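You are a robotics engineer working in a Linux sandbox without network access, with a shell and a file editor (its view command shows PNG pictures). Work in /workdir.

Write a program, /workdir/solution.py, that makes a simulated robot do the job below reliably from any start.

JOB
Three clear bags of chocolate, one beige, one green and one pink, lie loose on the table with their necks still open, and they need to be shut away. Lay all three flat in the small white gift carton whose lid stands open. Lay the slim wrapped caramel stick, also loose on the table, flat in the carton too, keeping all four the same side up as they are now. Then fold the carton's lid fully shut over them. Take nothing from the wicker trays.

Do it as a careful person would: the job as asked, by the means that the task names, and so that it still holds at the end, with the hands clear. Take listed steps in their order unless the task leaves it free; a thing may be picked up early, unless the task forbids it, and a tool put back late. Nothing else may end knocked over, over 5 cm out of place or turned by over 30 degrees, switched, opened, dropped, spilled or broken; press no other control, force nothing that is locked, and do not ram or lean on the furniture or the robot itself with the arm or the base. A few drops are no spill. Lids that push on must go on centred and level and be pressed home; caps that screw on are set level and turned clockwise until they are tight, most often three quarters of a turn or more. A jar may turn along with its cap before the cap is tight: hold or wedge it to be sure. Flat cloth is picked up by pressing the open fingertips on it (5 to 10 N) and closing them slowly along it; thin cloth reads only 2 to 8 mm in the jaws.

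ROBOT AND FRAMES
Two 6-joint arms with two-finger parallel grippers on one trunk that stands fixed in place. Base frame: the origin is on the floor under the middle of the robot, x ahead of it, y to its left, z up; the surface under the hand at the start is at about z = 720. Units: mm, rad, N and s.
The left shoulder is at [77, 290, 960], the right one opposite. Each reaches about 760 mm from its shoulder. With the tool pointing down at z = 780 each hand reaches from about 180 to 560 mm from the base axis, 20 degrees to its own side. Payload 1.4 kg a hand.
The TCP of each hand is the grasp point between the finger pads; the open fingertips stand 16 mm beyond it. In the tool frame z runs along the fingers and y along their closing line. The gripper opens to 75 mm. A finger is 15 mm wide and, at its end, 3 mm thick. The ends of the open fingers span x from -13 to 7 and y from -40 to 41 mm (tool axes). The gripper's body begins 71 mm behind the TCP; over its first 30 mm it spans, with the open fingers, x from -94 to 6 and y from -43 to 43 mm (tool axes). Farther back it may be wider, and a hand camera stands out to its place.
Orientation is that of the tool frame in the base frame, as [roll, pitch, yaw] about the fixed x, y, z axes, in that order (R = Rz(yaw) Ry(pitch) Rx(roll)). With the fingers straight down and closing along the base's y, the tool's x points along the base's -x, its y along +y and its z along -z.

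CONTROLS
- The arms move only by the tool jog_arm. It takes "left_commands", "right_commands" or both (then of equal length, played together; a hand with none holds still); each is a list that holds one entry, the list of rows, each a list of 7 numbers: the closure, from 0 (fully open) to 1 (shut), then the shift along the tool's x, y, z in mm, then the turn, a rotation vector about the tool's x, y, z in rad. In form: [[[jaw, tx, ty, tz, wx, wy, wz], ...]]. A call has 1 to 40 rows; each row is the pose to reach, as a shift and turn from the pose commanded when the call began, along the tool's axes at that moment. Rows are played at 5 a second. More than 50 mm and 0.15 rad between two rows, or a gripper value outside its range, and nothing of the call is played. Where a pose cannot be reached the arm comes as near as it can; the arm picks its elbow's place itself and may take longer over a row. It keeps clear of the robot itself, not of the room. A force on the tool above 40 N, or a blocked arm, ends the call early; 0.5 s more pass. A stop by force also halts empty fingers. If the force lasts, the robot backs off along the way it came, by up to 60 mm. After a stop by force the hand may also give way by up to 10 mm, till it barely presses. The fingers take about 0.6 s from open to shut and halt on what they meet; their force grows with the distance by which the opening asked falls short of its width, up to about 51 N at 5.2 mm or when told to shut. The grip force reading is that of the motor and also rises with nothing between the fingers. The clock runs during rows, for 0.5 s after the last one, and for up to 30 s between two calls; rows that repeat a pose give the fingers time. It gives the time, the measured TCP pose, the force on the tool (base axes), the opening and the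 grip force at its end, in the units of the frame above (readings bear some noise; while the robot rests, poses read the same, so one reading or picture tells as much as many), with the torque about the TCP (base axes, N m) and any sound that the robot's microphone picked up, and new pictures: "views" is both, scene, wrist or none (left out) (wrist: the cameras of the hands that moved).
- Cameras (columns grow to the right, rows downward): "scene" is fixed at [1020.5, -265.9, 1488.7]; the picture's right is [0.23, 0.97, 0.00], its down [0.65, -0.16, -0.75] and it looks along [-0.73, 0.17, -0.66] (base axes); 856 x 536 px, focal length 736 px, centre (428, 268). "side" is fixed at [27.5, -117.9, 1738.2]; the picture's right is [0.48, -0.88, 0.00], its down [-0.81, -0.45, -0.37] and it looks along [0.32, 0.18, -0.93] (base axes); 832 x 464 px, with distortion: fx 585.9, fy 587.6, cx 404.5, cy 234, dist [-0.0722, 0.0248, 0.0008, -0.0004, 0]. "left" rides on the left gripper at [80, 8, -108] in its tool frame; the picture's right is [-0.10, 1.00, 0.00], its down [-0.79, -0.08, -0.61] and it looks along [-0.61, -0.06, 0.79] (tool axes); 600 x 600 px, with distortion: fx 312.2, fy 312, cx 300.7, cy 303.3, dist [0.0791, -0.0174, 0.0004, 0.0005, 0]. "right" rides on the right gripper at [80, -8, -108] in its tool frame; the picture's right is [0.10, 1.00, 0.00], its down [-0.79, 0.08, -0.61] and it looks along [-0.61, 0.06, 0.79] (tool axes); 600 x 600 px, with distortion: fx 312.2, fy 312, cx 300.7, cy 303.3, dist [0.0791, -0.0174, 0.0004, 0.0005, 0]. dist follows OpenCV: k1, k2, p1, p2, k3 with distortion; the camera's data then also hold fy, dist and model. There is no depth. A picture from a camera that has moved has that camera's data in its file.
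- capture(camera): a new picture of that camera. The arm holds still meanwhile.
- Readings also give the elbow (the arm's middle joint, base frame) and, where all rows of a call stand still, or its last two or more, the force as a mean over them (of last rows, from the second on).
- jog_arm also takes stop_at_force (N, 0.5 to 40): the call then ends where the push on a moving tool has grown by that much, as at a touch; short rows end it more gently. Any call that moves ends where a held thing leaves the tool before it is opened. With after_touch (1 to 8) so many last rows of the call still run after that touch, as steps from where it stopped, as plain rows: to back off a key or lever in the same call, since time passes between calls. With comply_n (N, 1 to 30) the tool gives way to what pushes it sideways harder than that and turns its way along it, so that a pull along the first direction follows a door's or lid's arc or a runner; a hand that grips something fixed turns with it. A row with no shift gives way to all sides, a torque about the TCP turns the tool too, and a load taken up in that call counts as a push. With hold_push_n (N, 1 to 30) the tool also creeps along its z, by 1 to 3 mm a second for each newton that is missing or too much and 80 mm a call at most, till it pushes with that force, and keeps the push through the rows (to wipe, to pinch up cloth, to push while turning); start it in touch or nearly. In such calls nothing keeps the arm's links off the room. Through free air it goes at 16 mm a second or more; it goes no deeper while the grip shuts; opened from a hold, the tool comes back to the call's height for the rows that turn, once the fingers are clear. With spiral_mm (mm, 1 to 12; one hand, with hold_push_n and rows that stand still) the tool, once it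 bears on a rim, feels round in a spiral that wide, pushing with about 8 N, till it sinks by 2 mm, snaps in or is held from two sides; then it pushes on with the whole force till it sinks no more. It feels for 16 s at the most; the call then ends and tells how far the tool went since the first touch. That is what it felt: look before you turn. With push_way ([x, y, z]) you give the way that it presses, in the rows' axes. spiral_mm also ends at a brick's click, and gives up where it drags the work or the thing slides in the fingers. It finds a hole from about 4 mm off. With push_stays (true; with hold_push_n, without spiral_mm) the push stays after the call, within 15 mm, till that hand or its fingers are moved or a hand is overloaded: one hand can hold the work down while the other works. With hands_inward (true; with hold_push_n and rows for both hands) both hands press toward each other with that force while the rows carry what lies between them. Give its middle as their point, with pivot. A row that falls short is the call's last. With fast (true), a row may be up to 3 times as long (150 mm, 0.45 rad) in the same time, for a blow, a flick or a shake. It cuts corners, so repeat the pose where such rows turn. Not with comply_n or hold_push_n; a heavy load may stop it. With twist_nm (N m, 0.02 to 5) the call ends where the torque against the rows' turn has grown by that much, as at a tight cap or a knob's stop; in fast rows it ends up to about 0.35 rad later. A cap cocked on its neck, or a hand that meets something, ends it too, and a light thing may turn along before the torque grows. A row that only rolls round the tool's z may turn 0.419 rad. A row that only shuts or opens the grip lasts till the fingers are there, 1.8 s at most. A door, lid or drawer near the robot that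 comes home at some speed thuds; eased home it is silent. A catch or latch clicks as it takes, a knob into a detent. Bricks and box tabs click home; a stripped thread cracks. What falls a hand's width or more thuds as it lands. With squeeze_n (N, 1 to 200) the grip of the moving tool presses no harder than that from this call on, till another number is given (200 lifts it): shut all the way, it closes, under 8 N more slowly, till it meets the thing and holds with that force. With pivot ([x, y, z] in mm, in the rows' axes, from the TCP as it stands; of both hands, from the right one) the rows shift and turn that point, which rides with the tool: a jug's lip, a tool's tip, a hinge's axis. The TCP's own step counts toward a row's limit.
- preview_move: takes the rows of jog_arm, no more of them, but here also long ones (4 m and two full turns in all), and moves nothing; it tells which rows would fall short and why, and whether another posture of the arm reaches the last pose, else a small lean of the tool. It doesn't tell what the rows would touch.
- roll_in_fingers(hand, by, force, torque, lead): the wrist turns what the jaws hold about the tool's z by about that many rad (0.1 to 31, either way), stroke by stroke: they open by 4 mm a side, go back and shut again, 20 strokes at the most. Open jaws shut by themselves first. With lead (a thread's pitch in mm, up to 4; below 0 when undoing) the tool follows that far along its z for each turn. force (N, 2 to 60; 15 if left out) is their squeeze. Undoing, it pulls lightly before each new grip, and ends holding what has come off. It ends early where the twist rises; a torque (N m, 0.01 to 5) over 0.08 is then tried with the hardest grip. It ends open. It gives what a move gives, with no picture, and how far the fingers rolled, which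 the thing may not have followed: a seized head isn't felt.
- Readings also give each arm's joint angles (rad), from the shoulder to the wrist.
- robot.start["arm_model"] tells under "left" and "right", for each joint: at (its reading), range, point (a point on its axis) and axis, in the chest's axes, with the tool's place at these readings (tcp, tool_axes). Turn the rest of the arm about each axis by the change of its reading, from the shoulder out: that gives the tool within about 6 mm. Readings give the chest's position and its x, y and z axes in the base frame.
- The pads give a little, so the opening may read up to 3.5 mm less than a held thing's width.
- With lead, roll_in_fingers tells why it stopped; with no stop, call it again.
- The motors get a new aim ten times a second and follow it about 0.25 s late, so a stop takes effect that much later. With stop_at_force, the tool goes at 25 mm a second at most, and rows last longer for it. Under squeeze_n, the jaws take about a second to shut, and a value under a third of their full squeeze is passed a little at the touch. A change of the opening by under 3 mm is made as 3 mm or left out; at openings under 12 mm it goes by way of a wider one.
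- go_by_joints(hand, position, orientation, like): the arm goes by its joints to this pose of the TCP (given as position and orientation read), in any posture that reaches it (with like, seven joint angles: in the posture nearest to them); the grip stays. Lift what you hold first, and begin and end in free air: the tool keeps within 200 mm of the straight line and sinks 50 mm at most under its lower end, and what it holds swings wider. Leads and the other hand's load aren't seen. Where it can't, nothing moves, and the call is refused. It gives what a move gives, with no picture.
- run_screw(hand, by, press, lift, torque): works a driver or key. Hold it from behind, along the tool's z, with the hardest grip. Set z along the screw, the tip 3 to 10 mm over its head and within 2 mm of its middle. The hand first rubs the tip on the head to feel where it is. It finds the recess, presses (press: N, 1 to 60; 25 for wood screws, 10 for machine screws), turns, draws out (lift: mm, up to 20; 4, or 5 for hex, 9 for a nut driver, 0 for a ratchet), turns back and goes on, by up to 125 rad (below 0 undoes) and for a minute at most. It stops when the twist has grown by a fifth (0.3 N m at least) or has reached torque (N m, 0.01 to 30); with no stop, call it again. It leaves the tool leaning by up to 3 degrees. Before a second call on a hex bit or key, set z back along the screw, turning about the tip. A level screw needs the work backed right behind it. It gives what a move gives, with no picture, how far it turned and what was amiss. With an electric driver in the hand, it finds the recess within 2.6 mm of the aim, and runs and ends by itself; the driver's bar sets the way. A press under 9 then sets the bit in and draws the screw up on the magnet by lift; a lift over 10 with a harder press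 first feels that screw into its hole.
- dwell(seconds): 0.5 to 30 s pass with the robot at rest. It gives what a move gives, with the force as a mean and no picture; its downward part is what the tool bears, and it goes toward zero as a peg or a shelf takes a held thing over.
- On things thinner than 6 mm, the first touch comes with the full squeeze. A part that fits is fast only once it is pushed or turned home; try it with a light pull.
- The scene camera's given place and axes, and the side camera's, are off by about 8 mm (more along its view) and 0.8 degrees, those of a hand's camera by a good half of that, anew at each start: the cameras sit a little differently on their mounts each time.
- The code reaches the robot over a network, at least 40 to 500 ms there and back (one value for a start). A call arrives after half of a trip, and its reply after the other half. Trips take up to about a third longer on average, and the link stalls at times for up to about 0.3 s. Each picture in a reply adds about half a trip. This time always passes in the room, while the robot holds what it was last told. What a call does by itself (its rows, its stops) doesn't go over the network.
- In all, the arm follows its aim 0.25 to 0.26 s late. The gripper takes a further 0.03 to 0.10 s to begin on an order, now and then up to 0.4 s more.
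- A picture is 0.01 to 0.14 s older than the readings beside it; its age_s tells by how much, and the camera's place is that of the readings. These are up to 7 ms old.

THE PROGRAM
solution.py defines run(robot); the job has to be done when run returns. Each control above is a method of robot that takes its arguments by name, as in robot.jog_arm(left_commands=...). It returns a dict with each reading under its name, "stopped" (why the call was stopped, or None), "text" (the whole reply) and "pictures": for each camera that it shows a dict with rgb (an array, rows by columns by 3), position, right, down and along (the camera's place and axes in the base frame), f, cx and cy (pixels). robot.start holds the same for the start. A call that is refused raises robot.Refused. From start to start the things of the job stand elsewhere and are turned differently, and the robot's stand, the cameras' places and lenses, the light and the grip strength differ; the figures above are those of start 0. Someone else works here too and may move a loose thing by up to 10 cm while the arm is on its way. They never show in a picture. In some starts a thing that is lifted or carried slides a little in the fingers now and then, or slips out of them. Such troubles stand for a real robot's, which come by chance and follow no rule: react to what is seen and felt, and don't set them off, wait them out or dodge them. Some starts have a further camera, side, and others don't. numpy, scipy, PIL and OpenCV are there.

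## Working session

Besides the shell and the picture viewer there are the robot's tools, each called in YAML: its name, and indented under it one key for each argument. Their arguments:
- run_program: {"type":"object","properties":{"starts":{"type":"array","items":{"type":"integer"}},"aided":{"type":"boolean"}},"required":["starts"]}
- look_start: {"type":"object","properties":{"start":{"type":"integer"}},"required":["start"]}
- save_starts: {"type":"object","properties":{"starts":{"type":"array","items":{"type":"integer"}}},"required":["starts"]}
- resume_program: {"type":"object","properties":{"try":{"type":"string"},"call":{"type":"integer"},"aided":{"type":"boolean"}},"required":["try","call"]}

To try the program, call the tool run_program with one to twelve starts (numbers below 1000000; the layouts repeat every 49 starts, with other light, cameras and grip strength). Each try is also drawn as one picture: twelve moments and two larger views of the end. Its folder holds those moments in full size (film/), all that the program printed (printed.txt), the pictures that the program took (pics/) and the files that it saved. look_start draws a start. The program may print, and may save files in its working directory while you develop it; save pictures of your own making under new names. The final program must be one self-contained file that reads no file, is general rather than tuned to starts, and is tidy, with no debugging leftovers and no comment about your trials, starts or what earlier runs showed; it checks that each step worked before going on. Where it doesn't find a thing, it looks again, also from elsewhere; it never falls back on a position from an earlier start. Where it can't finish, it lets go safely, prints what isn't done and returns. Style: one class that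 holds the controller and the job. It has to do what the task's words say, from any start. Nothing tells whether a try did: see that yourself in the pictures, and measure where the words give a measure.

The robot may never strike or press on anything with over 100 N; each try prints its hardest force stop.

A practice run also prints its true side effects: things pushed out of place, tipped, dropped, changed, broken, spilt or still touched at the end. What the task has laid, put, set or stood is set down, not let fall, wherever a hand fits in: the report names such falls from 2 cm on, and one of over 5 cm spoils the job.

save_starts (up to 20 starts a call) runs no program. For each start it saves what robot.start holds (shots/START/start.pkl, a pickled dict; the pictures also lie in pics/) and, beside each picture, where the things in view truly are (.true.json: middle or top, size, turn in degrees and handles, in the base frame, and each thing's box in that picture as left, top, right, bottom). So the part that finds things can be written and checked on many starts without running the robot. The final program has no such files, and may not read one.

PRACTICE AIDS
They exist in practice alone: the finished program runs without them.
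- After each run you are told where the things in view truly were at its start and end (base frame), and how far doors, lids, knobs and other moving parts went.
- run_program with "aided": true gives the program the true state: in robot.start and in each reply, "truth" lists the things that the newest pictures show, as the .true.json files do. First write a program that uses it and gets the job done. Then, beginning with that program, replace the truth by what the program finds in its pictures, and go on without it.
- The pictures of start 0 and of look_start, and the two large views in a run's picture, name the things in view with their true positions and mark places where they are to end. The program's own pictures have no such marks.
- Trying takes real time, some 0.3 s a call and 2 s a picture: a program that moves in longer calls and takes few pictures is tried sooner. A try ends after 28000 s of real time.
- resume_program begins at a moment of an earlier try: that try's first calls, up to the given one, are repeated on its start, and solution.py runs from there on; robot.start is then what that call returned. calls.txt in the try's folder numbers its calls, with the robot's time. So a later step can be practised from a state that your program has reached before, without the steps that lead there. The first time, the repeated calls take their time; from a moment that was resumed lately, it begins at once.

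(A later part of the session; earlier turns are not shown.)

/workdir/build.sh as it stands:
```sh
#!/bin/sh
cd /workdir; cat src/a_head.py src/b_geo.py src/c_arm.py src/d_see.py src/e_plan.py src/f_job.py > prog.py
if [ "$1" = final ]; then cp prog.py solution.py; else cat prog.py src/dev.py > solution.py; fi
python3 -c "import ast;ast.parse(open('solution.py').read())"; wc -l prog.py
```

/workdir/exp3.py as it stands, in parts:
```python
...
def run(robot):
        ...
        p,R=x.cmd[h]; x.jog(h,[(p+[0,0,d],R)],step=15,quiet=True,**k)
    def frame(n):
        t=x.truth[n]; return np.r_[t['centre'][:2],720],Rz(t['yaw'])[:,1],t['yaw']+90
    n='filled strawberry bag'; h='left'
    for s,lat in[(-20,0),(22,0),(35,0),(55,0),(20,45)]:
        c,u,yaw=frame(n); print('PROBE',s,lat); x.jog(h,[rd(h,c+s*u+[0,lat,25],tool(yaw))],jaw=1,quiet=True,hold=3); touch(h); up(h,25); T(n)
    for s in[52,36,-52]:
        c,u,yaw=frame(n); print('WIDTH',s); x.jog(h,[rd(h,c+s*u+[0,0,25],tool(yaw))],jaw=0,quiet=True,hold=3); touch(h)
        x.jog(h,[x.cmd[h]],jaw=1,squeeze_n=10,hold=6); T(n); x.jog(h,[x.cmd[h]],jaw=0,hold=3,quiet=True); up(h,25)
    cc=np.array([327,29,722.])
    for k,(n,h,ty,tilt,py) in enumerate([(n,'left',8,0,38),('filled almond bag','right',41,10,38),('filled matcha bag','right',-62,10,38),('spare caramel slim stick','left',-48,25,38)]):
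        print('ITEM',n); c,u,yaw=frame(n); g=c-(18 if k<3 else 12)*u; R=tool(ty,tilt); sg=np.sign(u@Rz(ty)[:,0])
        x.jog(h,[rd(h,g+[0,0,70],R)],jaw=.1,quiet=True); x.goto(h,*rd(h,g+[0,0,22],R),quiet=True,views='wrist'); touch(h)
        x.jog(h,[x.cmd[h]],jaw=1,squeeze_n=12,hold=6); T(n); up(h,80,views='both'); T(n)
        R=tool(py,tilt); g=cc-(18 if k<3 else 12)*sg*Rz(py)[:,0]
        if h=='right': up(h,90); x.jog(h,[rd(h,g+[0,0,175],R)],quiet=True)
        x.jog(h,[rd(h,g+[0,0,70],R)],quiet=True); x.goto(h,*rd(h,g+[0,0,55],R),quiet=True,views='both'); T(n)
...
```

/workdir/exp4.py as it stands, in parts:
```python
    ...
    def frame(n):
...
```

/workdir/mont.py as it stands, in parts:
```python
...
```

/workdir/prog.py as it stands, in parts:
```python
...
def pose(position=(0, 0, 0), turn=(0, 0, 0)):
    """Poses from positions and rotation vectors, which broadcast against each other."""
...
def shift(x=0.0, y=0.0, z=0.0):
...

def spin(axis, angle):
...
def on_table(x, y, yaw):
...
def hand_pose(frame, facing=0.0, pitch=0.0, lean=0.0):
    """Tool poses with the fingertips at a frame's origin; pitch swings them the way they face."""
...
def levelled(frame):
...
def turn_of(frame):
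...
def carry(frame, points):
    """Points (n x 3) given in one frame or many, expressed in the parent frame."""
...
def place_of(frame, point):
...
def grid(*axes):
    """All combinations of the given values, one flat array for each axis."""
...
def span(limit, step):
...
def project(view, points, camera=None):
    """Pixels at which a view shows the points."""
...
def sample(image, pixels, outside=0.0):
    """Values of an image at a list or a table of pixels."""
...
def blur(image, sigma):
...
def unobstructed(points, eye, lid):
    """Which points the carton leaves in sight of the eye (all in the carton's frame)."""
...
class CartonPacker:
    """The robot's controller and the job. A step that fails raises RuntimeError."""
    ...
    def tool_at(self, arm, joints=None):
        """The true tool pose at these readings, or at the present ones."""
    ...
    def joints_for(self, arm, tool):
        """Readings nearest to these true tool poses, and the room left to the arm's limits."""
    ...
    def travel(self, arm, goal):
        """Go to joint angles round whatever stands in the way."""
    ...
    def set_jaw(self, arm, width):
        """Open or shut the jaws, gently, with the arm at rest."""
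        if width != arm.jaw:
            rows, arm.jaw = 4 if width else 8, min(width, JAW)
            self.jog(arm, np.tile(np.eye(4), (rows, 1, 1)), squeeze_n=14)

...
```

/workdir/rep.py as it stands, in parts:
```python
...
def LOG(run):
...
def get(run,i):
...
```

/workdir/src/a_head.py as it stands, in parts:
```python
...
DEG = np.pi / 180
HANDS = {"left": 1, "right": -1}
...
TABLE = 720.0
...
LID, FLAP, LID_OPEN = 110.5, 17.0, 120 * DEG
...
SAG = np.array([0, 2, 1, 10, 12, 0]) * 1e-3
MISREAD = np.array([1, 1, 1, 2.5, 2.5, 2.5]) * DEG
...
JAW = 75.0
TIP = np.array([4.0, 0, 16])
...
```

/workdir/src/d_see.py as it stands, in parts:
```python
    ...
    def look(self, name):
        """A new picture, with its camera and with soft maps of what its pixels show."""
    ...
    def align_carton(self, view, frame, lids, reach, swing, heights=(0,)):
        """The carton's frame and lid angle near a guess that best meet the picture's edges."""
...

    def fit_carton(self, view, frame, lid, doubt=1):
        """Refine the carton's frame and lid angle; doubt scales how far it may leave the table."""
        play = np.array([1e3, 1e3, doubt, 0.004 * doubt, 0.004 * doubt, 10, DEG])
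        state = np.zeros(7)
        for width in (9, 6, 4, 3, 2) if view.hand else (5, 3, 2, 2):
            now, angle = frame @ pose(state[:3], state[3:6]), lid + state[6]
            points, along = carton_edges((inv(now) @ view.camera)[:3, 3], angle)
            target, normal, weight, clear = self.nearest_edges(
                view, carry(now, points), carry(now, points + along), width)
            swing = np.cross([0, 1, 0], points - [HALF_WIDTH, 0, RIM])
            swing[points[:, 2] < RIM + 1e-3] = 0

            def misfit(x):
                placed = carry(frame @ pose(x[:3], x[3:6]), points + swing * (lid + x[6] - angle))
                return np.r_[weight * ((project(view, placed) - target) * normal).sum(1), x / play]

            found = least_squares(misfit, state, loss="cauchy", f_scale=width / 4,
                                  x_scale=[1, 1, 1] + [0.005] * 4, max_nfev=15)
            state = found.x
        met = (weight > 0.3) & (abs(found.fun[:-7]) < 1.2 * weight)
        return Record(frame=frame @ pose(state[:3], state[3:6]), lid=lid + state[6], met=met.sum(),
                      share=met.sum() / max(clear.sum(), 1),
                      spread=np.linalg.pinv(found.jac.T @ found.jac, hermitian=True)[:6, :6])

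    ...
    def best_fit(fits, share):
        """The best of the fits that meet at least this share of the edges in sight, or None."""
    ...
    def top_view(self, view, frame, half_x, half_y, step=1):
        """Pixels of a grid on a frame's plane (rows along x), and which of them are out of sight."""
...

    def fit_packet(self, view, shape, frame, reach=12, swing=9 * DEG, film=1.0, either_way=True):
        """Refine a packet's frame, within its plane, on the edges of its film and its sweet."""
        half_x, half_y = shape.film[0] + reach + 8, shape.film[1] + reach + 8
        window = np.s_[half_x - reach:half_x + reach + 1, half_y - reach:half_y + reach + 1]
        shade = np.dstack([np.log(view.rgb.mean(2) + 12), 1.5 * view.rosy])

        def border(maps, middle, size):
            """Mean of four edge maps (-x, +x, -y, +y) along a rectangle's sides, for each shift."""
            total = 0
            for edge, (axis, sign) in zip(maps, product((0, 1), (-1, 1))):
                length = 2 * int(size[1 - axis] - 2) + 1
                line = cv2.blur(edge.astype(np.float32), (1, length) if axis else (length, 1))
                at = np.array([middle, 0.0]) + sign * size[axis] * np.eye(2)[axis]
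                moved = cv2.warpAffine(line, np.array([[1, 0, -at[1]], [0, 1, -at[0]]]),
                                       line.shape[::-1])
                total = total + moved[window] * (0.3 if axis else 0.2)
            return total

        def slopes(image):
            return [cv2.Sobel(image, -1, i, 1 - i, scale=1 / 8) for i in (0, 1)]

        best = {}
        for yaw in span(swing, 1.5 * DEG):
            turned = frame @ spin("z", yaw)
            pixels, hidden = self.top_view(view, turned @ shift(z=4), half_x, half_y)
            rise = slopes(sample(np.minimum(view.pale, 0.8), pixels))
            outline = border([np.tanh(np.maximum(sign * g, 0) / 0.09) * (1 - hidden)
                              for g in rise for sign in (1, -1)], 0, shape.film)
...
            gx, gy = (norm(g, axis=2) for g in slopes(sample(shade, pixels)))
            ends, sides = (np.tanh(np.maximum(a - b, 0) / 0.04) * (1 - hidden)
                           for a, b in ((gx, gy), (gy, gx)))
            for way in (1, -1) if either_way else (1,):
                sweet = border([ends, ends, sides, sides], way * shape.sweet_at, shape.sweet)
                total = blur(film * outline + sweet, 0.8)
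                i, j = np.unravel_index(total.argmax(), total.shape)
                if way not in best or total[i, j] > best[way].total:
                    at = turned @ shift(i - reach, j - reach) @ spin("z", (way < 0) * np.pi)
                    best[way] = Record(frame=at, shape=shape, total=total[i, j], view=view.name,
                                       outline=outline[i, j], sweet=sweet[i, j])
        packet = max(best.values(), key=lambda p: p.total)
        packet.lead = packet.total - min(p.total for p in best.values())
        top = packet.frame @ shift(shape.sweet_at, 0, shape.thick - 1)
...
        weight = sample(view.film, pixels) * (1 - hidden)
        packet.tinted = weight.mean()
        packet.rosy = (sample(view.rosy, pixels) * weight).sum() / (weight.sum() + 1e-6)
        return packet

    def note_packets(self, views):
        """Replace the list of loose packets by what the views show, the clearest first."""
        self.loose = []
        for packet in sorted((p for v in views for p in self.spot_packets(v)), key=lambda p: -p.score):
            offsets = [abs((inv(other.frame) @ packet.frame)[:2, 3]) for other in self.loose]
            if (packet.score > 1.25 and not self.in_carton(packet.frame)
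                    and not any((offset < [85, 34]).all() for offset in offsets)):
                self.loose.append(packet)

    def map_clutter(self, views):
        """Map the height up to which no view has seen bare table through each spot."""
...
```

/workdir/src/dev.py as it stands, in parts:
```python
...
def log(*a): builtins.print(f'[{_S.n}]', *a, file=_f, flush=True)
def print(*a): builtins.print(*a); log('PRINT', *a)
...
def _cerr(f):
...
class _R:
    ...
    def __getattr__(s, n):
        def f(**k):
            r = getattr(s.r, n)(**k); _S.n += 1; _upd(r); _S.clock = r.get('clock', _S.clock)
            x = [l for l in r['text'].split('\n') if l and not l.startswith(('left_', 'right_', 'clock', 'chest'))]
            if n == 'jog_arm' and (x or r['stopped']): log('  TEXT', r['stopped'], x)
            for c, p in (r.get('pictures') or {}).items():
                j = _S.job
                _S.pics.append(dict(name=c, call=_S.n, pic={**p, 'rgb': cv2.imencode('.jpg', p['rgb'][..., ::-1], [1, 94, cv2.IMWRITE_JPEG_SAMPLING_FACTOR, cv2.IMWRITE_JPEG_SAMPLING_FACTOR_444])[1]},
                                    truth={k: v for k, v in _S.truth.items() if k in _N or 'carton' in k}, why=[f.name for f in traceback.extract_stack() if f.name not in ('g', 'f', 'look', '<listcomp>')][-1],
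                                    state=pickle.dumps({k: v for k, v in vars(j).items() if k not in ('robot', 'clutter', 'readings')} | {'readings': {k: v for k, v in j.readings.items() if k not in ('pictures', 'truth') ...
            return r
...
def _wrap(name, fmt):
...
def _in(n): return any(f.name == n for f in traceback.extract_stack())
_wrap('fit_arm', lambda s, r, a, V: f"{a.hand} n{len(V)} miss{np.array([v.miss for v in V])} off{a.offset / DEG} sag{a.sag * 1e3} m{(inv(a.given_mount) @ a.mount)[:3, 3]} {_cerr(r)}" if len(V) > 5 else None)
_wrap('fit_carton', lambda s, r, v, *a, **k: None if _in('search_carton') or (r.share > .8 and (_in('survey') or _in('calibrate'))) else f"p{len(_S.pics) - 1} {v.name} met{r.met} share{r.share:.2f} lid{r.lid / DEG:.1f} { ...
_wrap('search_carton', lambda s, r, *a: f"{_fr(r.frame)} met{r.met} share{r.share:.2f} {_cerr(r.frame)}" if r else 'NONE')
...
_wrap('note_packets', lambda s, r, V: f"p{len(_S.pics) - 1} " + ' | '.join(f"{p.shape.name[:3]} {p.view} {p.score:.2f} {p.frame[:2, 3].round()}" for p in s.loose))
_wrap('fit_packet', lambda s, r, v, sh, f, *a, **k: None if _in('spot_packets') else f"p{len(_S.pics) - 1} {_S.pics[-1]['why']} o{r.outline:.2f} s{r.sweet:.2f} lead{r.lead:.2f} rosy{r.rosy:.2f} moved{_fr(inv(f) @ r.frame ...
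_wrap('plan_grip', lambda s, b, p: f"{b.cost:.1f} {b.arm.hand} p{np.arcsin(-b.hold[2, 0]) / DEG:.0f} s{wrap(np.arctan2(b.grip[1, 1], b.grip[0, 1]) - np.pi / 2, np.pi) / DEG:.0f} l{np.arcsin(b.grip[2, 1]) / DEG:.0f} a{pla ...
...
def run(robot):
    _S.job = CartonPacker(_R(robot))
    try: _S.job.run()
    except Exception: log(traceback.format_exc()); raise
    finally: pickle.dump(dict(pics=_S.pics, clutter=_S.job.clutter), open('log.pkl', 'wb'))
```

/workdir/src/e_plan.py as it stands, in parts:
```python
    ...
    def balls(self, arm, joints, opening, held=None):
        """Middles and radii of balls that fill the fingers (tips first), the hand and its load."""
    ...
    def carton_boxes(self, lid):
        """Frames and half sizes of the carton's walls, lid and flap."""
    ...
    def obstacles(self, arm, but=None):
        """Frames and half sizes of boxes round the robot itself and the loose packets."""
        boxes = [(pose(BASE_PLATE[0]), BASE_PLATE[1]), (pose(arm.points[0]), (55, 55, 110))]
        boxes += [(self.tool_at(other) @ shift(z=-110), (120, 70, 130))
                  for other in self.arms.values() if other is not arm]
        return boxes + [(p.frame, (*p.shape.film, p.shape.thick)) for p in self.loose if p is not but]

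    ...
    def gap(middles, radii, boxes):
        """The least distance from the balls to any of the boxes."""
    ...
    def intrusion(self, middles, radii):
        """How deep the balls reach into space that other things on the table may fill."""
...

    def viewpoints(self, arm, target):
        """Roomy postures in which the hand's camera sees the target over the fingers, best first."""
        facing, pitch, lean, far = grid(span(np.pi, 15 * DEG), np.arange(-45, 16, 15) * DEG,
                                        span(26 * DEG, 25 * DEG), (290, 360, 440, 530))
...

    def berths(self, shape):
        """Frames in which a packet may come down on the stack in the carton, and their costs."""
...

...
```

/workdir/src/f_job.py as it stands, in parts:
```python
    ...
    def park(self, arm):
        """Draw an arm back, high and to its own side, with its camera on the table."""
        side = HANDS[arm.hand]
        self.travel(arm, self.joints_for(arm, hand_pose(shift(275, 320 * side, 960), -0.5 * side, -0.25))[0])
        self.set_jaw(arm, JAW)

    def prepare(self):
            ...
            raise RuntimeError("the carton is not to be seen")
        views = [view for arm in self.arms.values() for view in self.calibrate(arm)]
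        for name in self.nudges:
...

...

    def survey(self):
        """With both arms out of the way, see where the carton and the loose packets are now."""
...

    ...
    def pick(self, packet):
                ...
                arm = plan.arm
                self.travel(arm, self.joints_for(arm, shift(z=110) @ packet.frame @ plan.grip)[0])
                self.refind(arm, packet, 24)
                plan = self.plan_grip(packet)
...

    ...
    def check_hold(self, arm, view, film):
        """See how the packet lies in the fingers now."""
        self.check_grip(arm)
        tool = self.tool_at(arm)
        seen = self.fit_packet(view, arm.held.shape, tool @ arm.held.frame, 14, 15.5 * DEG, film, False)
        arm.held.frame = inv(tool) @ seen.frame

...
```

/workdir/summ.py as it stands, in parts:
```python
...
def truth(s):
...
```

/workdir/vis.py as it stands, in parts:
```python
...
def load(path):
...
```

View /workdir/v/a.png

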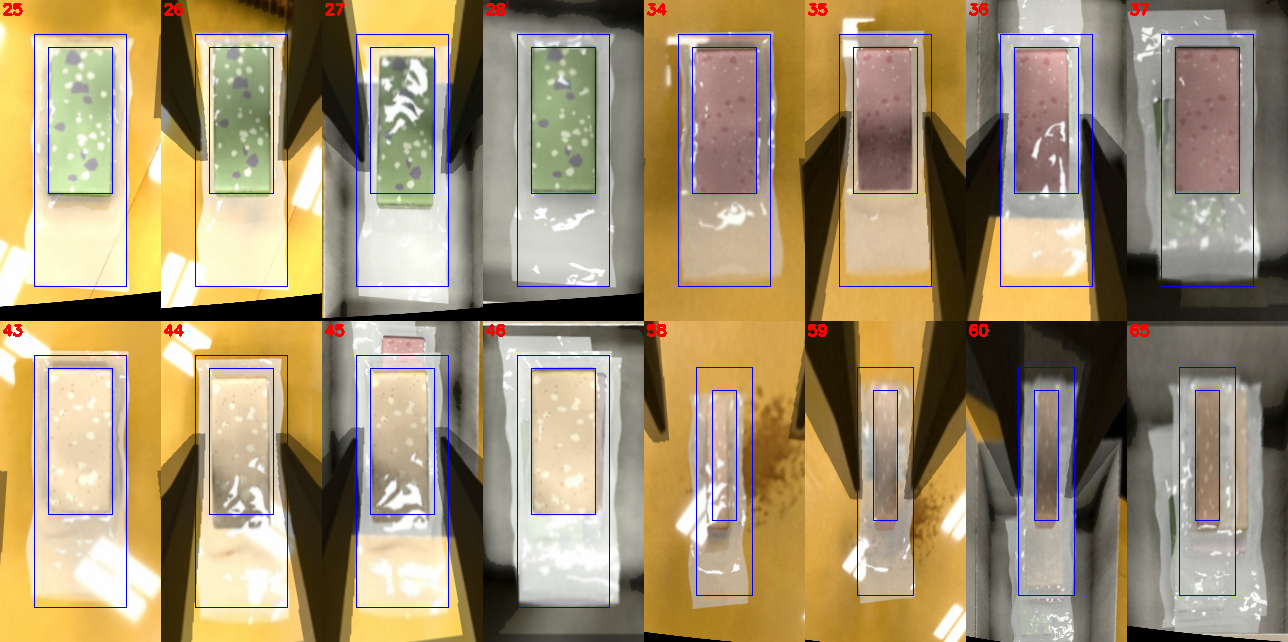

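```bash
cd /workdir && cat > ed.py <<'E'
def ed(name,*pairs):
    p=f'/workdir/src/{name}.py'; s=open(p).read()
    for a,b in zip(pairs[::2],pairs[1::2]):
        if isinstance(a,tuple):
            i=s.index(a[0]); k=s.index(a[1],i) if a[1] else len(s); s=s[:i]+b+s[k:]
        else:
            assert s.count(a)==1,(name,s.count(a),a); s=s.replace(a,b)
    open(p,'w').write(s)
E
python3 - <<'E'
from ed import ed
ed('d_see',
'def fit_carton(self, view, frame, lid, doubt=1):','def fit_carton(self, view, frame, lid, doubt=1.0):',
'play = np.array([1e3, 1e3, doubt, 0.004 * doubt, 0.004 * doubt, 10, DEG])','play = np.array([1e3, 1e3, doubt, 0.003 * doubt, 0.003 * doubt, 10, DEG])',
('                return np.r_[weight * ((project','        return Record(frame=frame @ pose(state'),'''                across = ((project(view, placed) - target) * normal).sum(1)
                return np.r_[weight * np.arctan(across * 3 / width) * width / 3, x / play]

            found = least_squares(misfit, state, x_scale=[1, 1, 1] + [0.005] * 4, max_nfev=15)
            state = found.x
        met = (weight > 0.3) & (abs(found.fun[:-7]) < 0.75 * weight)
''',
('    def fit_packet(','    def note_packets'),'''    def fit_packet(self, view, shape, frame, reach=12, swing=9 * DEG, film=1.0, either_way=True):
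        """Refine a packet's frame, within its plane, on the edges of its film and its sweet."""
        half_x, half_y = (int(half) + reach + 10 for half in shape.film)
        window = np.s_[half_x - reach:half_x + reach + 1, half_y - reach:half_y + reach + 1]
        shade = np.dstack([np.log(view.rgb.mean(2) + 12), 1.5 * view.rosy, 0.7 * view.pale])
        eye = (inv(frame) @ view.camera)[:3, 3]

        def border(maps, middle, size):
            """Mean of four edge maps (-x, +x, -y, +y) along a rectangle's sides, for each shift."""
            total = 0
            for edge, (axis, sign) in zip(maps, product((0, 1), (-1, 1))):
                length = 2 * int(size[1 - axis] - 2) + 1
                line = cv2.blur(edge.astype(np.float32), (1, length) if axis else (length, 1))
                at = middle + sign * size[axis] * np.eye(2)[axis]
                moved = cv2.warpAffine(line, np.array([[1, 0, -at[1]], [0, 1, -at[0]]]),
                                       line.shape[::-1])
                total = total + moved[window] * (0.3 if axis else 0.2)
            return total

        def slopes(image):
            return [cv2.Sobel(image, -1, i, 1 - i, scale=1 / 8) for i in (0, 1)]

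        best = Record(total=-1)
        for yaw in span(swing, 1.5 * DEG):
            turned = frame @ spin("z", yaw)
            pixels, hidden = self.top_view(view, turned @ shift(z=3), half_x, half_y)
            rise = slopes(sample(np.minimum(view.pale, 0.8), pixels))
            outline = border([np.tanh(np.maximum(sign * g, 0) / 0.09) * (1 - hidden)
                              for g in rise for sign in (1, -1)], 0, shape.film)
            pixels, hidden = self.top_view(view, turned @ shift(z=shape.thick - 1), half_x, half_y)
            gx, gy = (norm(g, axis=2) for g in slopes(sample(shade, pixels)))
            ends, sides = (np.tanh(np.maximum(a - b, 0) / 0.05) * (1 - hidden)
                           for a, b in ((gx, gy), (gy, gx)))
            for way in (1, -1) if either_way else (1,):
                # The sweet's outline takes in those of its sides that face the camera.
                top = np.outer([-1, 1], shape.sweet) + [way * shape.sweet_at, 0]
                corners = np.vstack([top, top + (eye[:2] - top) * (shape.thick - 3) / eye[2]])
                size = np.ptp(corners, axis=0) / 2
                sweet = border([ends, ends, sides, sides], corners.min(0) + size, size)
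                total = blur(film * outline + sweet, 0.8)
                i, j = np.unravel_index(total.argmax(), total.shape)
                if total[i, j] > best.total:
                    at = turned @ shift(i - reach, j - reach) @ spin("z", (way < 0) * np.pi)
                    best = Record(frame=at, shape=shape, total=total[i, j], view=view.name,
                                  outline=outline[i, j], sweet=sweet[i, j])
        top = best.frame @ shift(shape.sweet_at, 0, shape.thick - 1)
        pixels, hidden = self.top_view(view, top, shape.sweet[0] - 3, shape.sweet[1] - 2)
        best.rosy, best.pale = (np.median(sample(m, pixels)) for m in (view.rosy, view.pale))
        return best

''')
ed('e_plan',('    def viewpoints(','    def berths'),'''    def viewpoints(self, arm, target, distances=(290, 360, 450), margin=70):
        """Roomy postures in which the hand's camera sees the target past the fingers, best first."""
        facing, pitch, lean, far = grid(np.arange(24) * 15 * DEG, np.arange(-15, 46, 15) * DEG,
                                        np.arange(-1, 2) * 25 * DEG, distances)
        sight = carry(arm.mount, np.outer(far, [0, -np.sin(20 * DEG), np.cos(20 * DEG)]))
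        joints, room = self.joints_for(arm, hand_pose(pose(target), facing, pitch, lean) @ pose(TIP - sight))
        middles, radii = self.balls(arm, joints, JAW)
        good = ((room > 0.1) & ((middles[..., 2] - radii).min(1) > TABLE + 1.8 * margin)
                & (self.gap(middles, radii, self.obstacles(arm)) > margin / 2)
                & (self.intrusion(middles, radii) == 0))
        if self.carton:
            into = inv(self.carton.frame)
            eyes = (into @ self.tool_at(arm, joints) @ arm.mount)[:, :3, 3]
            good &= self.gap(middles, radii, self.carton_boxes(self.carton.lid)) > margin
            good &= unobstructed(place_of(into, target), eyes, self.carton.lid)
        if self.clutter is None:
            good &= norm((middles - arm.points[0])[..., :2], axis=-1).max(1) < 460
        if not good.any():
            raise RuntimeError(f"the {arm.hand} hand has nowhere to look from")
        return joints[good][np.argsort((far / 200 + abs(lean) + pitch - room)[good])]

''','(pose(arm.points[0]), (55, 55, 110))','(pose(arm.points[0]), (60, 60, 300))')
ed('c_arm','squeeze_n=14','squeeze_n=10')
ed('f_job','hand_pose(shift(275, 320 * side, 960), -0.5 * side, -0.25)','hand_pose(shift(330, 300 * side, 990), -0.8 * side, 0.3)',
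('        views = [view for arm in self.arms.values() for view','    def survey'),'''        views = []
        for arm in self.arms.values():
            self.calibrate(arm, views)
        for name in self.nudges:
            view = self.look(name)
            fit = self.fit_carton(view, *self.align_carton(view, self.carton.frame, [self.carton.lid], 60, 3.5 * DEG))
            if self.best_fit([fit], 0.7):
                nudge = self.carton.frame @ inv(fit.frame)
                self.nudges[name], view.camera = nudge @ self.nudges[name], nudge @ view.camera
                views.append(view)
        self.note_packets([view for view in views if not view.hand])
        self.map_clutter(views)

    def calibrate(self, arm, views):
        """Add views of the carton from unlike postures till they agree on the arm's errors."""
        choices = self.viewpoints(arm, place_of(self.carton.frame, [15, 0, 55]))
        novelty = np.full(len(choices), np.inf)
        for _ in range(10):
            goal = choices[novelty.argmax()]
            novelty = np.minimum(novelty, norm(choices - goal, axis=1))
            self.travel(arm, goal)
            view, lid = self.look(arm.hand), self.carton.lid
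            fit = self.best_fit([self.fit_carton(view, *self.align_carton(
                view, self.carton.frame @ spin("z", flip), [lid], 72, 12.5 * DEG, span(24, 12)), doubt=30)
                for flip in ((0,) if views else (0, np.pi))], 0.75)
            if fit:
                view.carton = inv(view.camera) @ fit.frame
                view.weight = np.linalg.cholesky(inv(4 * fit.spread + np.diag([0.1] * 3 + [4e-6] * 3))).T
                views.append(view)
                self.carton = Record(frame=self.fit_arms(views), lid=lid)
                own = [view for view in views if view.name == arm.hand]
                if len(own) >= 5 and max(view.miss for view in views) < 4:
                    return self.park(arm)
                if len(own) >= 5:
                    del views[np.argmax([view.miss for view in views])]
        raise RuntimeError(f"the {arm.hand} hand's views of the carton disagree")

    def fit_arms(self, views):
        """Fit joint offsets, sag and camera mounts to views of the carton. Gives the carton's frame."""
        arms = [arm for arm in self.arms.values() if any(view.name == arm.hand for view in views)]
        joints = [np.array([view.joints for view in views if view.name == arm.hand]) for arm in arms]
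        cartons, weights = np.array([view.carton for view in views]), np.array([view.weight for view in views])
        guess = levelled(views[0].camera @ cartons[0])

        def apply(x):
            for arm, own in zip(arms, x[3:].reshape(-1, 18)):
                arm.offset, arm.sag = own[:6] * MISREAD, SAG * (1 + 0.3 * own[6:12])
                arm.mount = arm.given_mount @ pose(3 * own[12:15], 0.4 * DEG * own[15:])
            carton = guess @ shift(*30 * x[:2]) @ spin("z", x[2] / 20)
            cameras = np.concatenate([self.tool_at(arm, q) @ arm.mount for arm, q in zip(arms, joints)])
            errors = inv(carton) @ cameras @ cartons
            return carton, cameras, np.c_[errors[:, :3, 3], turn_of(errors)]

        def misfit(x):
            return np.r_[(weights @ apply(x)[2][..., None]).ravel(), x[3:]]

        carton, cameras, errors = apply(least_squares(misfit, np.zeros(3 + 18 * len(arms)), max_nfev=30).x)
        for view, camera, error in zip(views, cameras, errors):
            view.camera, view.miss = camera, norm(error[:3])
        return carton

''',
'''self.travel(arm, self.joints_for(arm, shift(z=110) @ packet.frame @ plan.grip)[0])
''','''choices = self.viewpoints(arm, place_of(packet.frame, [0, 0, 5]), (230, 280, 340), 30)[:25]
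                near = self.joints_for(arm, packet.frame @ plan.grip)[0]
                self.travel(arm, choices[norm(choices - near, axis=1).argmin()])
''',
'''        tool = self.tool_at(arm)
        seen = self.fit_packet(view, arm.held.shape, tool @ arm.held.frame, 14, 15.5 * DEG, film, False)
''','''        tool, squashed = self.tool_at(arm), Record(**vars(arm.held.shape))
        squashed.film, squashed.sweet = np.array([squashed.film, squashed.sweet]) * [1, 0.9]
        seen = self.fit_packet(view, squashed, tool @ arm.held.frame, 14, 15.5 * DEG, film, False)
''')
ed('dev',"lead{r.lead:.2f} rosy{r.rosy:.2f}","r{r.rosy:.2f} p{r.pale:.2f}",
("_wrap('fit_arm'","_wrap('fit_carton'"),'''_wrap('calibrate', lambda s, r, a, V: f"n{len(V)} miss{np.array([v.miss for v in V])} {_cerr(s.carton.frame)}" + ''.join(f"\\n    off{a.offset / DEG} sag{a.sag[1:5] * 1e3} m{(inv(a.given_mount) @ a.mount)[:3, 3]}" for a in s.arms.values()) if a.hand == 'right' else None)
_fo = CartonPacker.follow; _S.moves = []; _S.times = {}
def _follow(s, a, W, *x, **k):
    e = dict(n=_S.n, hand=a.hand, here=s.joints(a), lead=a.lead.copy(), W=np.array(W), why=traceback.extract_stack()[-2].name, held=bool(a.held)); _S.moves.append(e)
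    r = _fo(s, a, W, *x, **k); e.update(got=s.joints(a), lead2=a.lead.copy()); return r
CartonPacker.follow = _follow
''',
"r = getattr(s.r, n)(**k); _S.n += 1;","t = time.time(); r = getattr(s.r, n)(**k); _S.times[n] = round(_S.times.get(n, 0) + time.time() - t, 1); _S.n += 1;",
"('left_', 'right_', 'clock', 'chest')","('left_', 'right_', 'clock', 'chest', 'left joints', 'right joints')",
"finally: pickle.dump(dict(pics=_S.pics,","finally: log(_S.times, len(_S.pics)); pickle.dump(dict(pics=_S.pics, moves=_S.moves,")
E
./build.sh; cat > t1.py <<'E'
from rep import *
j,v,e=get('008_start0',23)
for h,a in j.arms.items(): print(j.joints_for(a,hand_pose(shift(330,300*HANDS[h],990),-.8*HANDS[h],.3)),len(j.viewpoints(a,place_of(j.carton.frame,[15,0,55]))))
for i in (26,27,35,36,44,45,59,60):
    j,v,e=get('008_start0',i); a=j.arms[v.name]; j.check_hold(a,v,1.0*(e['why']=='pick')); g=inv(a.held.frame); print(i,place_of(g,TIP),np.arctan2(g[1,1],g[0,1])/DEG)
E
python3 t1.py
```

```text
1099 prog.py
(array([-0.02, -0.07,  1.78,  1.24,  1.35, -0.74]), np.float64(0.2910795561136814)) 200
(array([-0.02, -0.07,  1.77,  1.3 ,  1.36, -0.76]), np.float64(0.23961843803109573)) 129
26 [-6.   -0.69 -0.  ] -91.5
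27 [-10.    -0.69   0.  ] -91.5
35 [-12.   1.  -0.] 90.0
36 [-13.  -0.   0.] 90.00000000000001
44 [-19.  -0.  -0.] 90.0
45 [-19.02   0.39  -0.  ] 88.49999999999999
59 [-12.    -0.31  -0.  ] -88.50000000000001
60 [-11.    -0.03  -0.  ] -90.00000000000003
```

run_program:
  starts: [1,2,3,18]
  aided: true

```text
start 1: the program ran to its end; ended at 463 s after 192 calls; force stops 0; side effects: none; picture: runs/009_start1/film.png
truly, at the start (base frame, mm): filled almond bag middle [432.0, -157.0, 724.0], turned 106.0 degrees; gift carton top [420.0, 78.0, 722.0], turned -3.0 degrees; filled matcha bag middle [331.0, -273.0, 724.0], turned -121.0 degrees; filled strawberry bag middle [425.0, 255.0, 724.0], turned 31.0 degrees; spare caramel slim stick middle [630.0, 189.0, 723.0], turned 159.0 degrees; gift carton lid middle [503.0, 73.0, 810.0], turned to 120.1 degrees (shut 0.0, open 150.0); lemon cake middle [302.0, -498.0, 762.0], turned -97.0 degrees; berry cake middle [266.0, -497.0, 759.0], turned -97.0 degrees; berry cake middle [236.0, -494.0, 760.0], turned -97.0 degrees; lemon cake middle [331.0, -500.0, 762.0], turned -97.0 degrees; lemon cake middle [361.0, -503.0, 764.0], turned -97.0 degrees; white cake middle [298.0, -552.0, 762.0], turned -97.0 degrees; pistachio cake middle [266.0, -554.0, 761.0], turned -97.0 degrees; pistachio cake middle [236.0, -550.0, 761.0], turned -97.0 degrees; white cake middle [330.0, -554.0, 764.0], turned -97.0 degrees; gift carton middle [420.0, 78.0, 739.0], turned -3.0 degrees
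truly, at the end (base frame, mm): filled almond bag middle [419.0, 80.0, 728.0], turned 177.0 degrees; gift carton top [416.0, 78.0, 722.0], turned -3.0 degrees; filled matcha bag middle [411.0, 81.0, 745.0], turned -2.0 degrees; filled strawberry bag middle [414.0, 80.0, 737.0], turned -2.0 degrees; spare caramel slim stick middle [630.0, 189.0, 723.0], turned 159.0 degrees; gift carton lid middle [501.0, 74.0, 809.0], turned to 120.7 degrees (shut 0.0, open 150.0); sponge middle [598.0, 344.0, 736.0]; spray bottle middle [757.0, 325.0, 855.0], turned -37.0 degrees; paper cup middle [768.0, 79.0, 759.0], turned -97.0 degrees; spray bottle trigger middle [728.0, 347.0, 945.0], turned to -0.0 degrees (shut 0.0, open 20.0); paper cup middle [737.0, -17.0, 759.0], turned -97.0 degrees; gift carton middle [416.0, 78.0, 739.0], turned -3.0 degrees; lemon cake middle [361.0, -503.0, 764.0], turned -97.0 degrees; blueberry name card middle [525.0, -339.0, 734.0], turned -99.0 degrees; berry cake middle [236.0, -494.0, 760.0], turned -97.0 degrees; caramel name card middle [515.0, -407.0, 734.0], turned -99.0 degrees
truly, parts that move: gift carton lid turns from 0 (shut) to 150 (open) degrees: 120.1 at the start, 120.1 to 120.7 on the way, 120.7 at the end; spray bottle trigger turns from 0 (shut) to 20 (open) degrees: -0 at the start, -0 to -0 on the way, -0 at the end
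Setback: the right arm was stopped: stopped in row 31 (right hand): the held thing left the tool; the commanded pose is now the measured one.
Setback: the left arm has no clear way.
Setback: the left arm has no clear way.
Setback: the left arm has no clear way.
Setback: the caramel stick is not where it was seen.
Setback: the left arm has no clear way.
Setback: the left arm has no clear way.
Setback: the left arm has no clear way.
Setback: the left arm has no clear way.
Setback: the left arm has no clear way.
Setback: the left arm has no clear way.
Not done: laying the caramel stick in, shutting the lid.

start 2: the program ran to its end; ended at 456 s after 204 calls; force stops 0; side effects: none; picture: runs/009_start2/film.png
truly, at the start (base frame, mm): filled almond bag middle [496.0, -148.0, 724.0], turned -118.0 degrees; gift carton top [455.0, 37.0, 722.0], turned -100.0 degrees; filled matcha bag middle [362.0, -268.0, 724.0], turned -54.0 degrees; filled strawberry bag middle [381.0, 188.0, 724.0], turned -18.0 degrees; spare caramel slim stick middle [662.0, 140.0, 723.0], turned 135.0 degrees; gift carton lid middle [441.0, -46.0, 810.0], turned to 120.1 degrees (shut 0.0, open 150.0); berry cake middle [315.0, -506.0, 760.0], turned -93.0 degrees; cake menu card middle [279.0, -549.0, 757.0], turned -94.0 degrees; berry cake middle [345.0, -508.0, 759.0], turned -94.0 degrees; pistachio cake middle [319.0, -563.0, 761.0], turned -94.0 degrees; lemon cake middle [381.0, -506.0, 762.0], turned -93.0 degrees; pistachio cake middle [348.0, -564.0, 761.0], turned -94.0 degrees; white cake middle [380.0, -561.0, 762.0], turned -94.0 degrees; lemon cake middle [410.0, -506.0, 762.0], turned -94.0 degrees; white cake middle [412.0, -560.0, 764.0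], turned -93.0 degrees; lemon cake middle [440.0, -508.0, 764.0], turned -93.0 degrees
truly, at the end (base frame, mm): filled almond bag middle [453.0, 34.0, 745.0], turned -100.0 degrees; gift carton top [455.0, 33.0, 722.0], turned -100.0 degrees; filled matcha bag middle [459.0, 35.0, 728.0], turned -101.0 degrees; filled strawberry bag middle [456.0, 31.0, 737.0], turned -100.0 degrees; spare caramel slim stick middle [458.0, 30.0, 753.0], turned 82.0 degrees; gift carton lid middle [456.0, 36.0, 759.0], turned to -0.0 degrees (shut 0.0, open 150.0); berry cake middle [315.0, -506.0, 760.0], turned -93.0 degrees; berry cake middle [345.0, -508.0, 759.0], turned -94.0 degrees; lemon cake middle [381.0, -506.0, 762.0], turned -93.0 degrees; lemon cake middle [410.0, -506.0, 762.0], turned -94.0 degrees; lemon cake middle [440.0, -508.0, 764.0], turned -93.0 degrees; cake menu card middle [279.0, -549.0, 757.0], turned -94.0 degrees; pistachio cake middle [319.0, -563.0, 761.0], turned -94.0 degrees; white cake middle [380.0, -561.0, 762.0], turned -94.0 degrees; pistachio cake middle [348.0, -564.0, 761.0], turned -94.0 degrees; white cake middle [412.0, -560.0, 764.0], turned -93.0 degrees
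truly, parts that move: gift carton lid turns from 0 (shut) to 150 (open) degrees: 120.1 at the start, -0 to 120.5 on the way, -0 at the end; spray bottle trigger turns from 0 (shut) to 20 (open) degrees: -0 at the start, -0 to -0 on the way, -0 at the end
Setback: the caramel stick is not in the left hand.
The job is done.

start 3: the program ran to its end; ended at 388 s after 177 calls; force stops 0; side effects: none; picture: runs/009_start3/film.png
truly, at the start (base frame, mm): filled almond bag middle [313.0, -59.0, 724.0], turned -84.0 degrees; gift carton top [327.0, 117.0, 722.0], turned 165.0 degrees; filled matcha bag middle [360.0, -176.0, 724.0], turned -161.0 degrees; filled strawberry bag middle [243.0, 368.0, 724.0], turned 11.0 degrees; spare caramel slim stick middle [528.0, 216.0, 723.0], turned 60.0 degrees; gift carton lid middle [246.0, 138.0, 810.0], turned to 120.1 degrees (shut 0.0, open 150.0); cake menu card middle [373.0, -432.0, 757.0], turned -87.0 degrees; berry cake middle [404.0, -385.0, 760.0], turned -86.0 degrees; pistachio cake middle [414.0, -441.0, 761.0], turned -87.0 degrees; berry cake middle [434.0, -383.0, 759.0], turned -87.0 degrees; pistachio cake middle [444.0, -439.0, 761.0], turned -87.0 degrees; lemon cake middle [470.0, -377.0, 762.0], turned -86.0 degrees; tart menu card middle [379.0, -531.0, 749.0], turned -87.0 degrees; white cake middle [475.0, -432.0, 762.0], turned -87.0 degrees; dark cake middle [457.0, -491.0, 757.0], turned -86.0 degrees; milk tart middle [419.0, -547.0, 760.0], turned -88.0 degrees
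truly, at the end (base frame, mm): filled almond bag middle [323.0, 123.0, 737.0], turned -16.0 degrees; gift carton top [327.0, 116.0, 722.0], turned 165.0 degrees; filled matcha bag middle [327.0, 122.0, 728.0], turned -14.0 degrees; filled strawberry bag middle [319.0, 123.0, 745.0], turned -15.0 degrees; spare caramel slim stick middle [326.0, 119.0, 753.0], turned -15.0 degrees; gift carton lid middle [330.0, 116.0, 759.0], turned to -0.0 degrees (shut 0.0, open 150.0); berry cake middle [404.0, -385.0, 760.0], turned -86.0 degrees; berry cake middle [434.0, -383.0, 759.0], turned -87.0 degrees; cake menu card middle [373.0, -432.0, 757.0], turned -87.0 degrees; lemon cake middle [470.0, -377.0, 762.0], turned -86.0 degrees; pistachio cake middle [414.0, -441.0, 761.0], turned -87.0 degrees; pistachio cake middle [444.0, -439.0, 761.0], turned -87.0 degrees; lemon cake middle [499.0, -374.0, 762.0], turned -87.0 degrees; white cake middle [475.0, -432.0, 762.0], turned -87.0 degrees; lemon cake middle [528.0, -372.0, 764.0], turned -87.0 degrees; white cake middle [507.0, -428.0, 764.0], turned -87.0 degrees
truly, parts that move: gift carton lid turns from 0 (shut) to 150 (open) degrees: 120.1 at the start, -0 to 120.4 on the way, -0 at the end
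The job is done.

start 18: the program ran to its end; ended at 214 s after 88 calls; force stops 0; side effects: none; picture: runs/009_start18/film.png
truly, at the start (base frame, mm): filled almond bag middle [241.0, -142.0, 724.0], turned 88.0 degrees; gift carton top [322.0, -20.0, 722.0], turned -109.0 degrees; filled matcha bag middle [218.0, -238.0, 724.0], turned -66.0 degrees; filled strawberry bag middle [267.0, 191.0, 724.0], turned -42.0 degrees; spare caramel slim stick middle [422.0, 85.0, 723.0], turned -90.0 degrees; gift carton lid middle [295.0, -100.0, 810.0], turned to 120.1 degrees (shut 0.0, open 150.0); gift carton middle [322.0, -20.0, 739.0], turned -109.0 degrees; blueberry name card middle [557.0, -332.0, 734.0], turned -96.0 degrees; lemon cake middle [343.0, -501.0, 762.0], turned -94.0 degrees; lemon cake middle [372.0, -502.0, 762.0], turned -94.0 degrees; berry cake middle [306.0, -502.0, 759.0], turned -94.0 degrees; berry cake middle [277.0, -500.0, 760.0], turned -94.0 degrees; lemon cake middle [402.0, -504.0, 764.0], turned -94.0 degrees; caramel name card middle [551.0, -400.0, 734.0], turned -96.0 degrees; blueberry chocolate bar middle [607.0, -340.0, 755.0], turned -100.0 degrees; paper cup middle [599.0, -77.0, 759.0], turned -94.0 degrees
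truly, at the end (base frame, mm): filled almond bag middle [241.0, -142.0, 724.0], turned 88.0 degrees; gift carton top [322.0, -20.0, 722.0], turned -109.0 degrees; filled matcha bag middle [218.0, -238.0, 724.0], turned -66.0 degrees; filled strawberry bag middle [317.0, -20.0, 728.0], turned 71.0 degrees; spare caramel slim stick middle [422.0, 85.0, 723.0], turned -90.0 degrees; gift carton lid middle [295.0, -100.0, 810.0], turned to 120.2 degrees (shut 0.0, open 150.0); lemon cake middle [343.0, -501.0, 762.0], turned -94.0 degrees; lemon cake middle [372.0, -502.0, 762.0], turned -94.0 degrees; berry cake middle [306.0, -502.0, 759.0], turned -94.0 degrees; lemon cake middle [402.0, -504.0, 764.0], turned -94.0 degrees; berry cake middle [277.0, -500.0, 760.0], turned -94.0 degrees; blueberry name card middle [557.0, -332.0, 734.0], turned -96.0 degrees; caramel name card middle [551.0, -400.0, 734.0], turned -96.0 degrees; white cake middle [341.0, -556.0, 762.0], turned -94.0 degrees; white cake middle [373.0, -556.0, 764.0], turned -94.0 degrees; white cake middle [404.0, -558.0, 768.0], turned -94.0 degrees
truly, parts that move: gift carton lid turns from 0 (shut) to 150 (open) degrees: 120.1 at the start, 120.1 to 120.2 on the way, 120.2 at the end; spray bottle trigger turns from 0 (shut) to 20 (open) degrees: -0 at the start, -0 to -0 on the way, -0 at the end
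Setback: no grip brings the bag to the carton.
Setback: no grip brings the bag to the carton.
Setback: no grip brings the bag to the carton.
Setback: no grip brings the bag to the carton.
Setback: no grip brings the bag to the carton.
Not done: laying the second bag in, laying the third bag in, laying the caramel stick in, shutting the lid.
```

```bash
cd /workdir; rm -rf runs/*/pics; for s in 1 2 3 18; do echo == $s; grep -A2 "calibrate" runs/009_start$s/out.txt; tail -1 runs/009_start$s/out.txt; done
```

```text
== 1
[29] calibrate n10 miss[1.2 1.  0.6 1.8 1.  1.7 2.7 3.2 1.1 1.4] ERR [ 10.4 -20.4   0. ]/-2.7
    off[ 2.1 -1.  -0.6 -4.7 -1.8 -0.9] sag[ 1.5  1.  10.2  8.1] m[ 0.5 -2.5 -3.6]
    off[-2.9 -0.9  0.1  2.4  2.3  2.9] sag[1.6 1.  5.1 8.4] m[-2.1 -6.   2.3]
[192] {'jog_arm': 484.4, 'capture': 98.0} 74
== 2
[32] calibrate n10 miss[0.8 1.9 2.  0.9 0.5 2.  1.3 2.3 1.  0.5] ERR [8.8 9.2 0. ]/-1.2
    off[ 1.4 -1.8  0.5 -4.5 -0.  -1.2] sag[2.3 1.  6.2 7.1] m[ 2.   1.7 -3.3]
    off[-1.2 -1.   0.3 -1.   0.9  1.2] sag[1.9 1.  6.9 8.3] m[ 4.8 -3.   2.8]
[204] {'jog_arm': 505.5, 'capture': 87.0} 66
== 3
[30] calibrate n10 miss[1.3 1.3 0.7 0.3 1.9 0.9 0.8 0.5 0.8 0.6] ERR [19.8 -4.   0. ]/2.6
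    off[-1.4 -0.5  1.   3.6  1.4 -2.5] sag[ 1.4  1.  10.7 11.9] m[-2.7 -0.1  1.5]
    off[ 2.4 -0.7 -0.  -0.5  0.3 -0. ] sag[ 1.1  1.   6.1 14.3] m[1.9 1.4 5.6]
[177] {'jog_arm': 450.9, 'capture': 59.9} 55
== 18
[32] calibrate n10 miss[1.7 0.5 2.6 0.5 0.3 1.3 0.2 0.8 1.  1.9] ERR [7.1 6.2 0. ]/-1.5
    off[ 1.1 -1.   0.3 -3.3 -0.8  1.9] sag[ 1.5  1.1 11.9 10.5] m[-0.2 -6.8  3.1]
    off[-2.  -0.8  0.2  1.6  1.1 -0.1] sag[ 1.2  1.  10.1  7.5] m[-2.6 -4.5  0.7]
[88] {'jog_arm': 176.5, 'capture': 78.3} 44
```

```bash
cd /workdir && for s in 1 2 3 18; do echo -n "$s: "; grep " lower " runs/009_start$s/out.txt | awk '{printf "%s ",$3}'; echo; done; grep -h "slide" runs/009_*/out.txt | tr '\n' ' '; cat > t2.py <<'E'
from rep import *
from summ import truth
def views(run):
    out=[]; s=int(run.split('start')[1]); g=truth(s)['gift carton']; C=on_table(*g.get('top',g.get('centre'))[:2],g['yaw']*DEG)
    P=LOG(run)['pics']; last=[i for i,e in enumerate(P) if e['why']=='calibrate']; jj=get(run,last[-1]+1)[0]
    for i in last:
        j,v,e=get(run,i); a=jj.arms[v.name]; v.camera=jj.tool_at(a,v.joints)@a.mount
        f=j.fit_carton(v,jj.carton.frame,LID_OPEN,30)
        if f.share>.75: out.append(dict(h=v.name,q=v.joints,c=inv(v.camera)@f.frame,spread=f.spread,met=f.met,share=f.share,i=i))
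    return run,C,jj.arms,out
if __name__=='__main__':
    from multiprocessing import Pool
    R=Pool(2).map(views,[os.path.basename(r) for p in sys.argv[1:] for r in sorted(glob.glob(f'runs/{p}_*'))]); pickle.dump(R,open('cal.pkl','wb'))
E
OMP_NUM_THREADS=1 python3 t2.py 008 009; cat > t3.py <<'E'
from rep import *
R=pickle.load(open('cal.pkl','rb')); j=CartonPacker.__new__(CartonPacker)
for run,C,arms,V in R:
  for h,a in arms.items():
    G=[v for v in V if v['h']==h]; q=np.array([v['q'] for v in G]); c=np.array([v['c'] for v in G]); o=f'{run[9:]} {h[0]}'
    W=np.array([np.linalg.cholesky(inv(4*v['spread']+np.diag([.1]*3+[4e-6]*3))).T for v in G])
    for free in (100,.5):
        def err(x):
            a.offset,a.sag=x[:6]*MISREAD,SAG*(1+.3*x[6:12]); a.mount=a.given_mount@pose(3*x[12:15],.4*DEG*x[15:18])
            e=inv(C@shift(*free*x[18:20])@spin('z',free*.01*x[20]))@j.tool_at(a,q)@a.mount@c; return np.c_[e[:,:3,3],turn_of(e)]
        r=least_squares(lambda x:np.r_[(W@err(x)[...,None]).ravel(),x],np.zeros(21)); e=err(r.x)
        o+=f" | cost{r.cost:.0f} rms{np.sqrt((e[:,:3]**2).mean()):.1f},{np.sqrt((e[:,3:]**2).mean())/DEG:.2f} off{(a.offset/DEG).round(1)} m{(3*r.x[12:15]).round(1)}"+(f" c{(C[:2,:2]@r.x[18:20]*free).round()}" if free>1 else '')
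    print(o)
print(np.array([np.sqrt(np.diag(v['spread']))*[1,1,1,57,57,57] for v in V[:5]])); print(q)
E
python3 t3.py
```

```text
1: h2.0 h0.6 h0.6 h-0.4 h0.0 h2.0 h-0.2 
2: h-1.8 h-3.4 h-1.7 h-5.2 h-1.3 h-2.0 h-1.3 h-4.3 h-1.8 h-3.7 
3: h0.8 h1.1 h0.7 h-2.0 h3.3 h0.6 h-5.0 h-1.6 h2.0 
18: h-0.6 h-1.4 
[73] slide miss[2.1 0.  3. ] [76] slide miss[-1.7 -0.8 -4.4] [116] slide miss[-1.3  0.3 -2.9] [128] slide miss[-0.9  1.7  0.6] [149] slide miss[ 0.2 -3.5 -1. ] [58] slide miss[-1.2  0.4 -2.2] 0 l | cost11 rms0.5,0.32 off[ 0.  -1.3 -0.  -1.   0.2 -3.7] m[0.6 0.9 3.6] c[2. 3.] | cost16 rms0.5,0.41 off[ 0.4 -1.2 -0.1 -1.   0.2 -3. ] m[1.4 0.3 3.7]
0 r | cost25 rms0.7,0.56 off[ 0.  -1.5  1.1 -4.  -0.5 -2.6] m[0.8 4.4 4.3] c[ 7. -1.] | cost31 rms0.7,0.79 off[ 0.8 -1.9  1.7 -4.2 -0.5 -1.9] m[-0.5  5.3  2. ]
1 l | cost36 rms2.0,0.60 off[ 0.  -1.  -0.5 -4.5 -1.8 -1.2] m[-0.7 -2.5 -4.5] c[17. -6.] | cost84 rms1.9,0.89 off[ 0.4 -2.3  1.5 -5.2 -1.7 -0.4] m[ -1.    4.9 -15. ]
1 r | cost22 rms1.4,0.82 off[-0.  -1.3  0.4  2.3  2.3  2.2] m[-2.6 -4.7  1.2] c[-11.  -5.] | cost40 rms1.6,0.86 off[-0.5 -0.5 -0.6  2.1  2.3  2.4] m[-2.2 -8.   6.2]
18 l | cost22 rms1.3,0.85 off[ 0.  -1.2  0.6 -3.4 -0.9  2.5] m[ 0.1 -7.4  2.8] c[ 8. -4.] | cost35 rms1.7,1.02 off[ 0.5 -1.9  1.4 -3.3 -1.1  2.1] m[-0.5 -4.6 -0.5]
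18 r | cost18 rms0.9,0.52 off[-0.  -0.8  0.3  1.6  1.2 -0.5] m[-2.3 -3.9  0. ] c[-7. -1.] | cost23 rms0.7,0.61 off[-0.6 -0.2 -0.8  2.   1.2 -0.4] m[-2.2 -5.8  2.9]
2 l | cost18 rms1.2,0.40 off[ 0.  -1.6  0.3 -4.4 -0.  -1.2] m[ 2.3  1.2 -3.6] c[14. -0.] | cost44 rms1.4,0.47 off[ 1.1 -2.8  1.6 -4.2  0.1 -1.1] m[ 3.   4.4 -8.7]
2 r | cost29 rms1.5,0.38 off[ 0.  -1.3  0.9 -1.3  1.1  1. ] m[ 4.5 -1.6  2.2] c[-0. -4.] | cost31 rms1.5,0.38 off[ 0.2 -1.   0.5 -1.3  1.   1.2] m[ 4.6 -2.2  3.3]
3 l | cost13 rms0.7,0.61 off[-0.  -0.4  0.9  3.8  1.5 -3.4] m[-2.7  0.3  0.9] c[-23.   4.] | cost137 rms1.8,0.94 off[-1.3  1.5 -3.1  5.6  1.7 -4.3] m[-2.7 -5.8 14.8]
3 r | cost8 rms0.4,0.20 off[ 0.  -0.8  0.2 -0.6  0.4 -0.2] m[1.9 2.2 4.9] c[-1. -3.] | cost10 rms0.4,0.24 off[ 0.1 -0.5 -0.3 -0.4  0.3  0. ] m[1.8 0.7 6.6]
[[0.37 0.22 0.51 0.5  0.63 0.13]
 [0.58 0.34 0.9  0.59 0.93 0.19]
 [0.28 0.29 0.53 0.17 0.45 0.11]
 [0.39 0.64 0.5  0.19 0.23 0.15]
 [0.63 0.32 0.85 0.76 0.57 0.41]]
[[ 0.74  0.29  1.82  0.65  1.19  1.28]
 [ 1.18 -0.07  2.    0.68  1.65 -1.93]
 [ 1.72 -0.3   2.3   0.73  2.22 -0.07]
 [ 0.38  0.34  1.39  1.39  0.91 -0.82]
 [ 0.78 -0.3   2.45  0.26  1.2  -0.39]]
```

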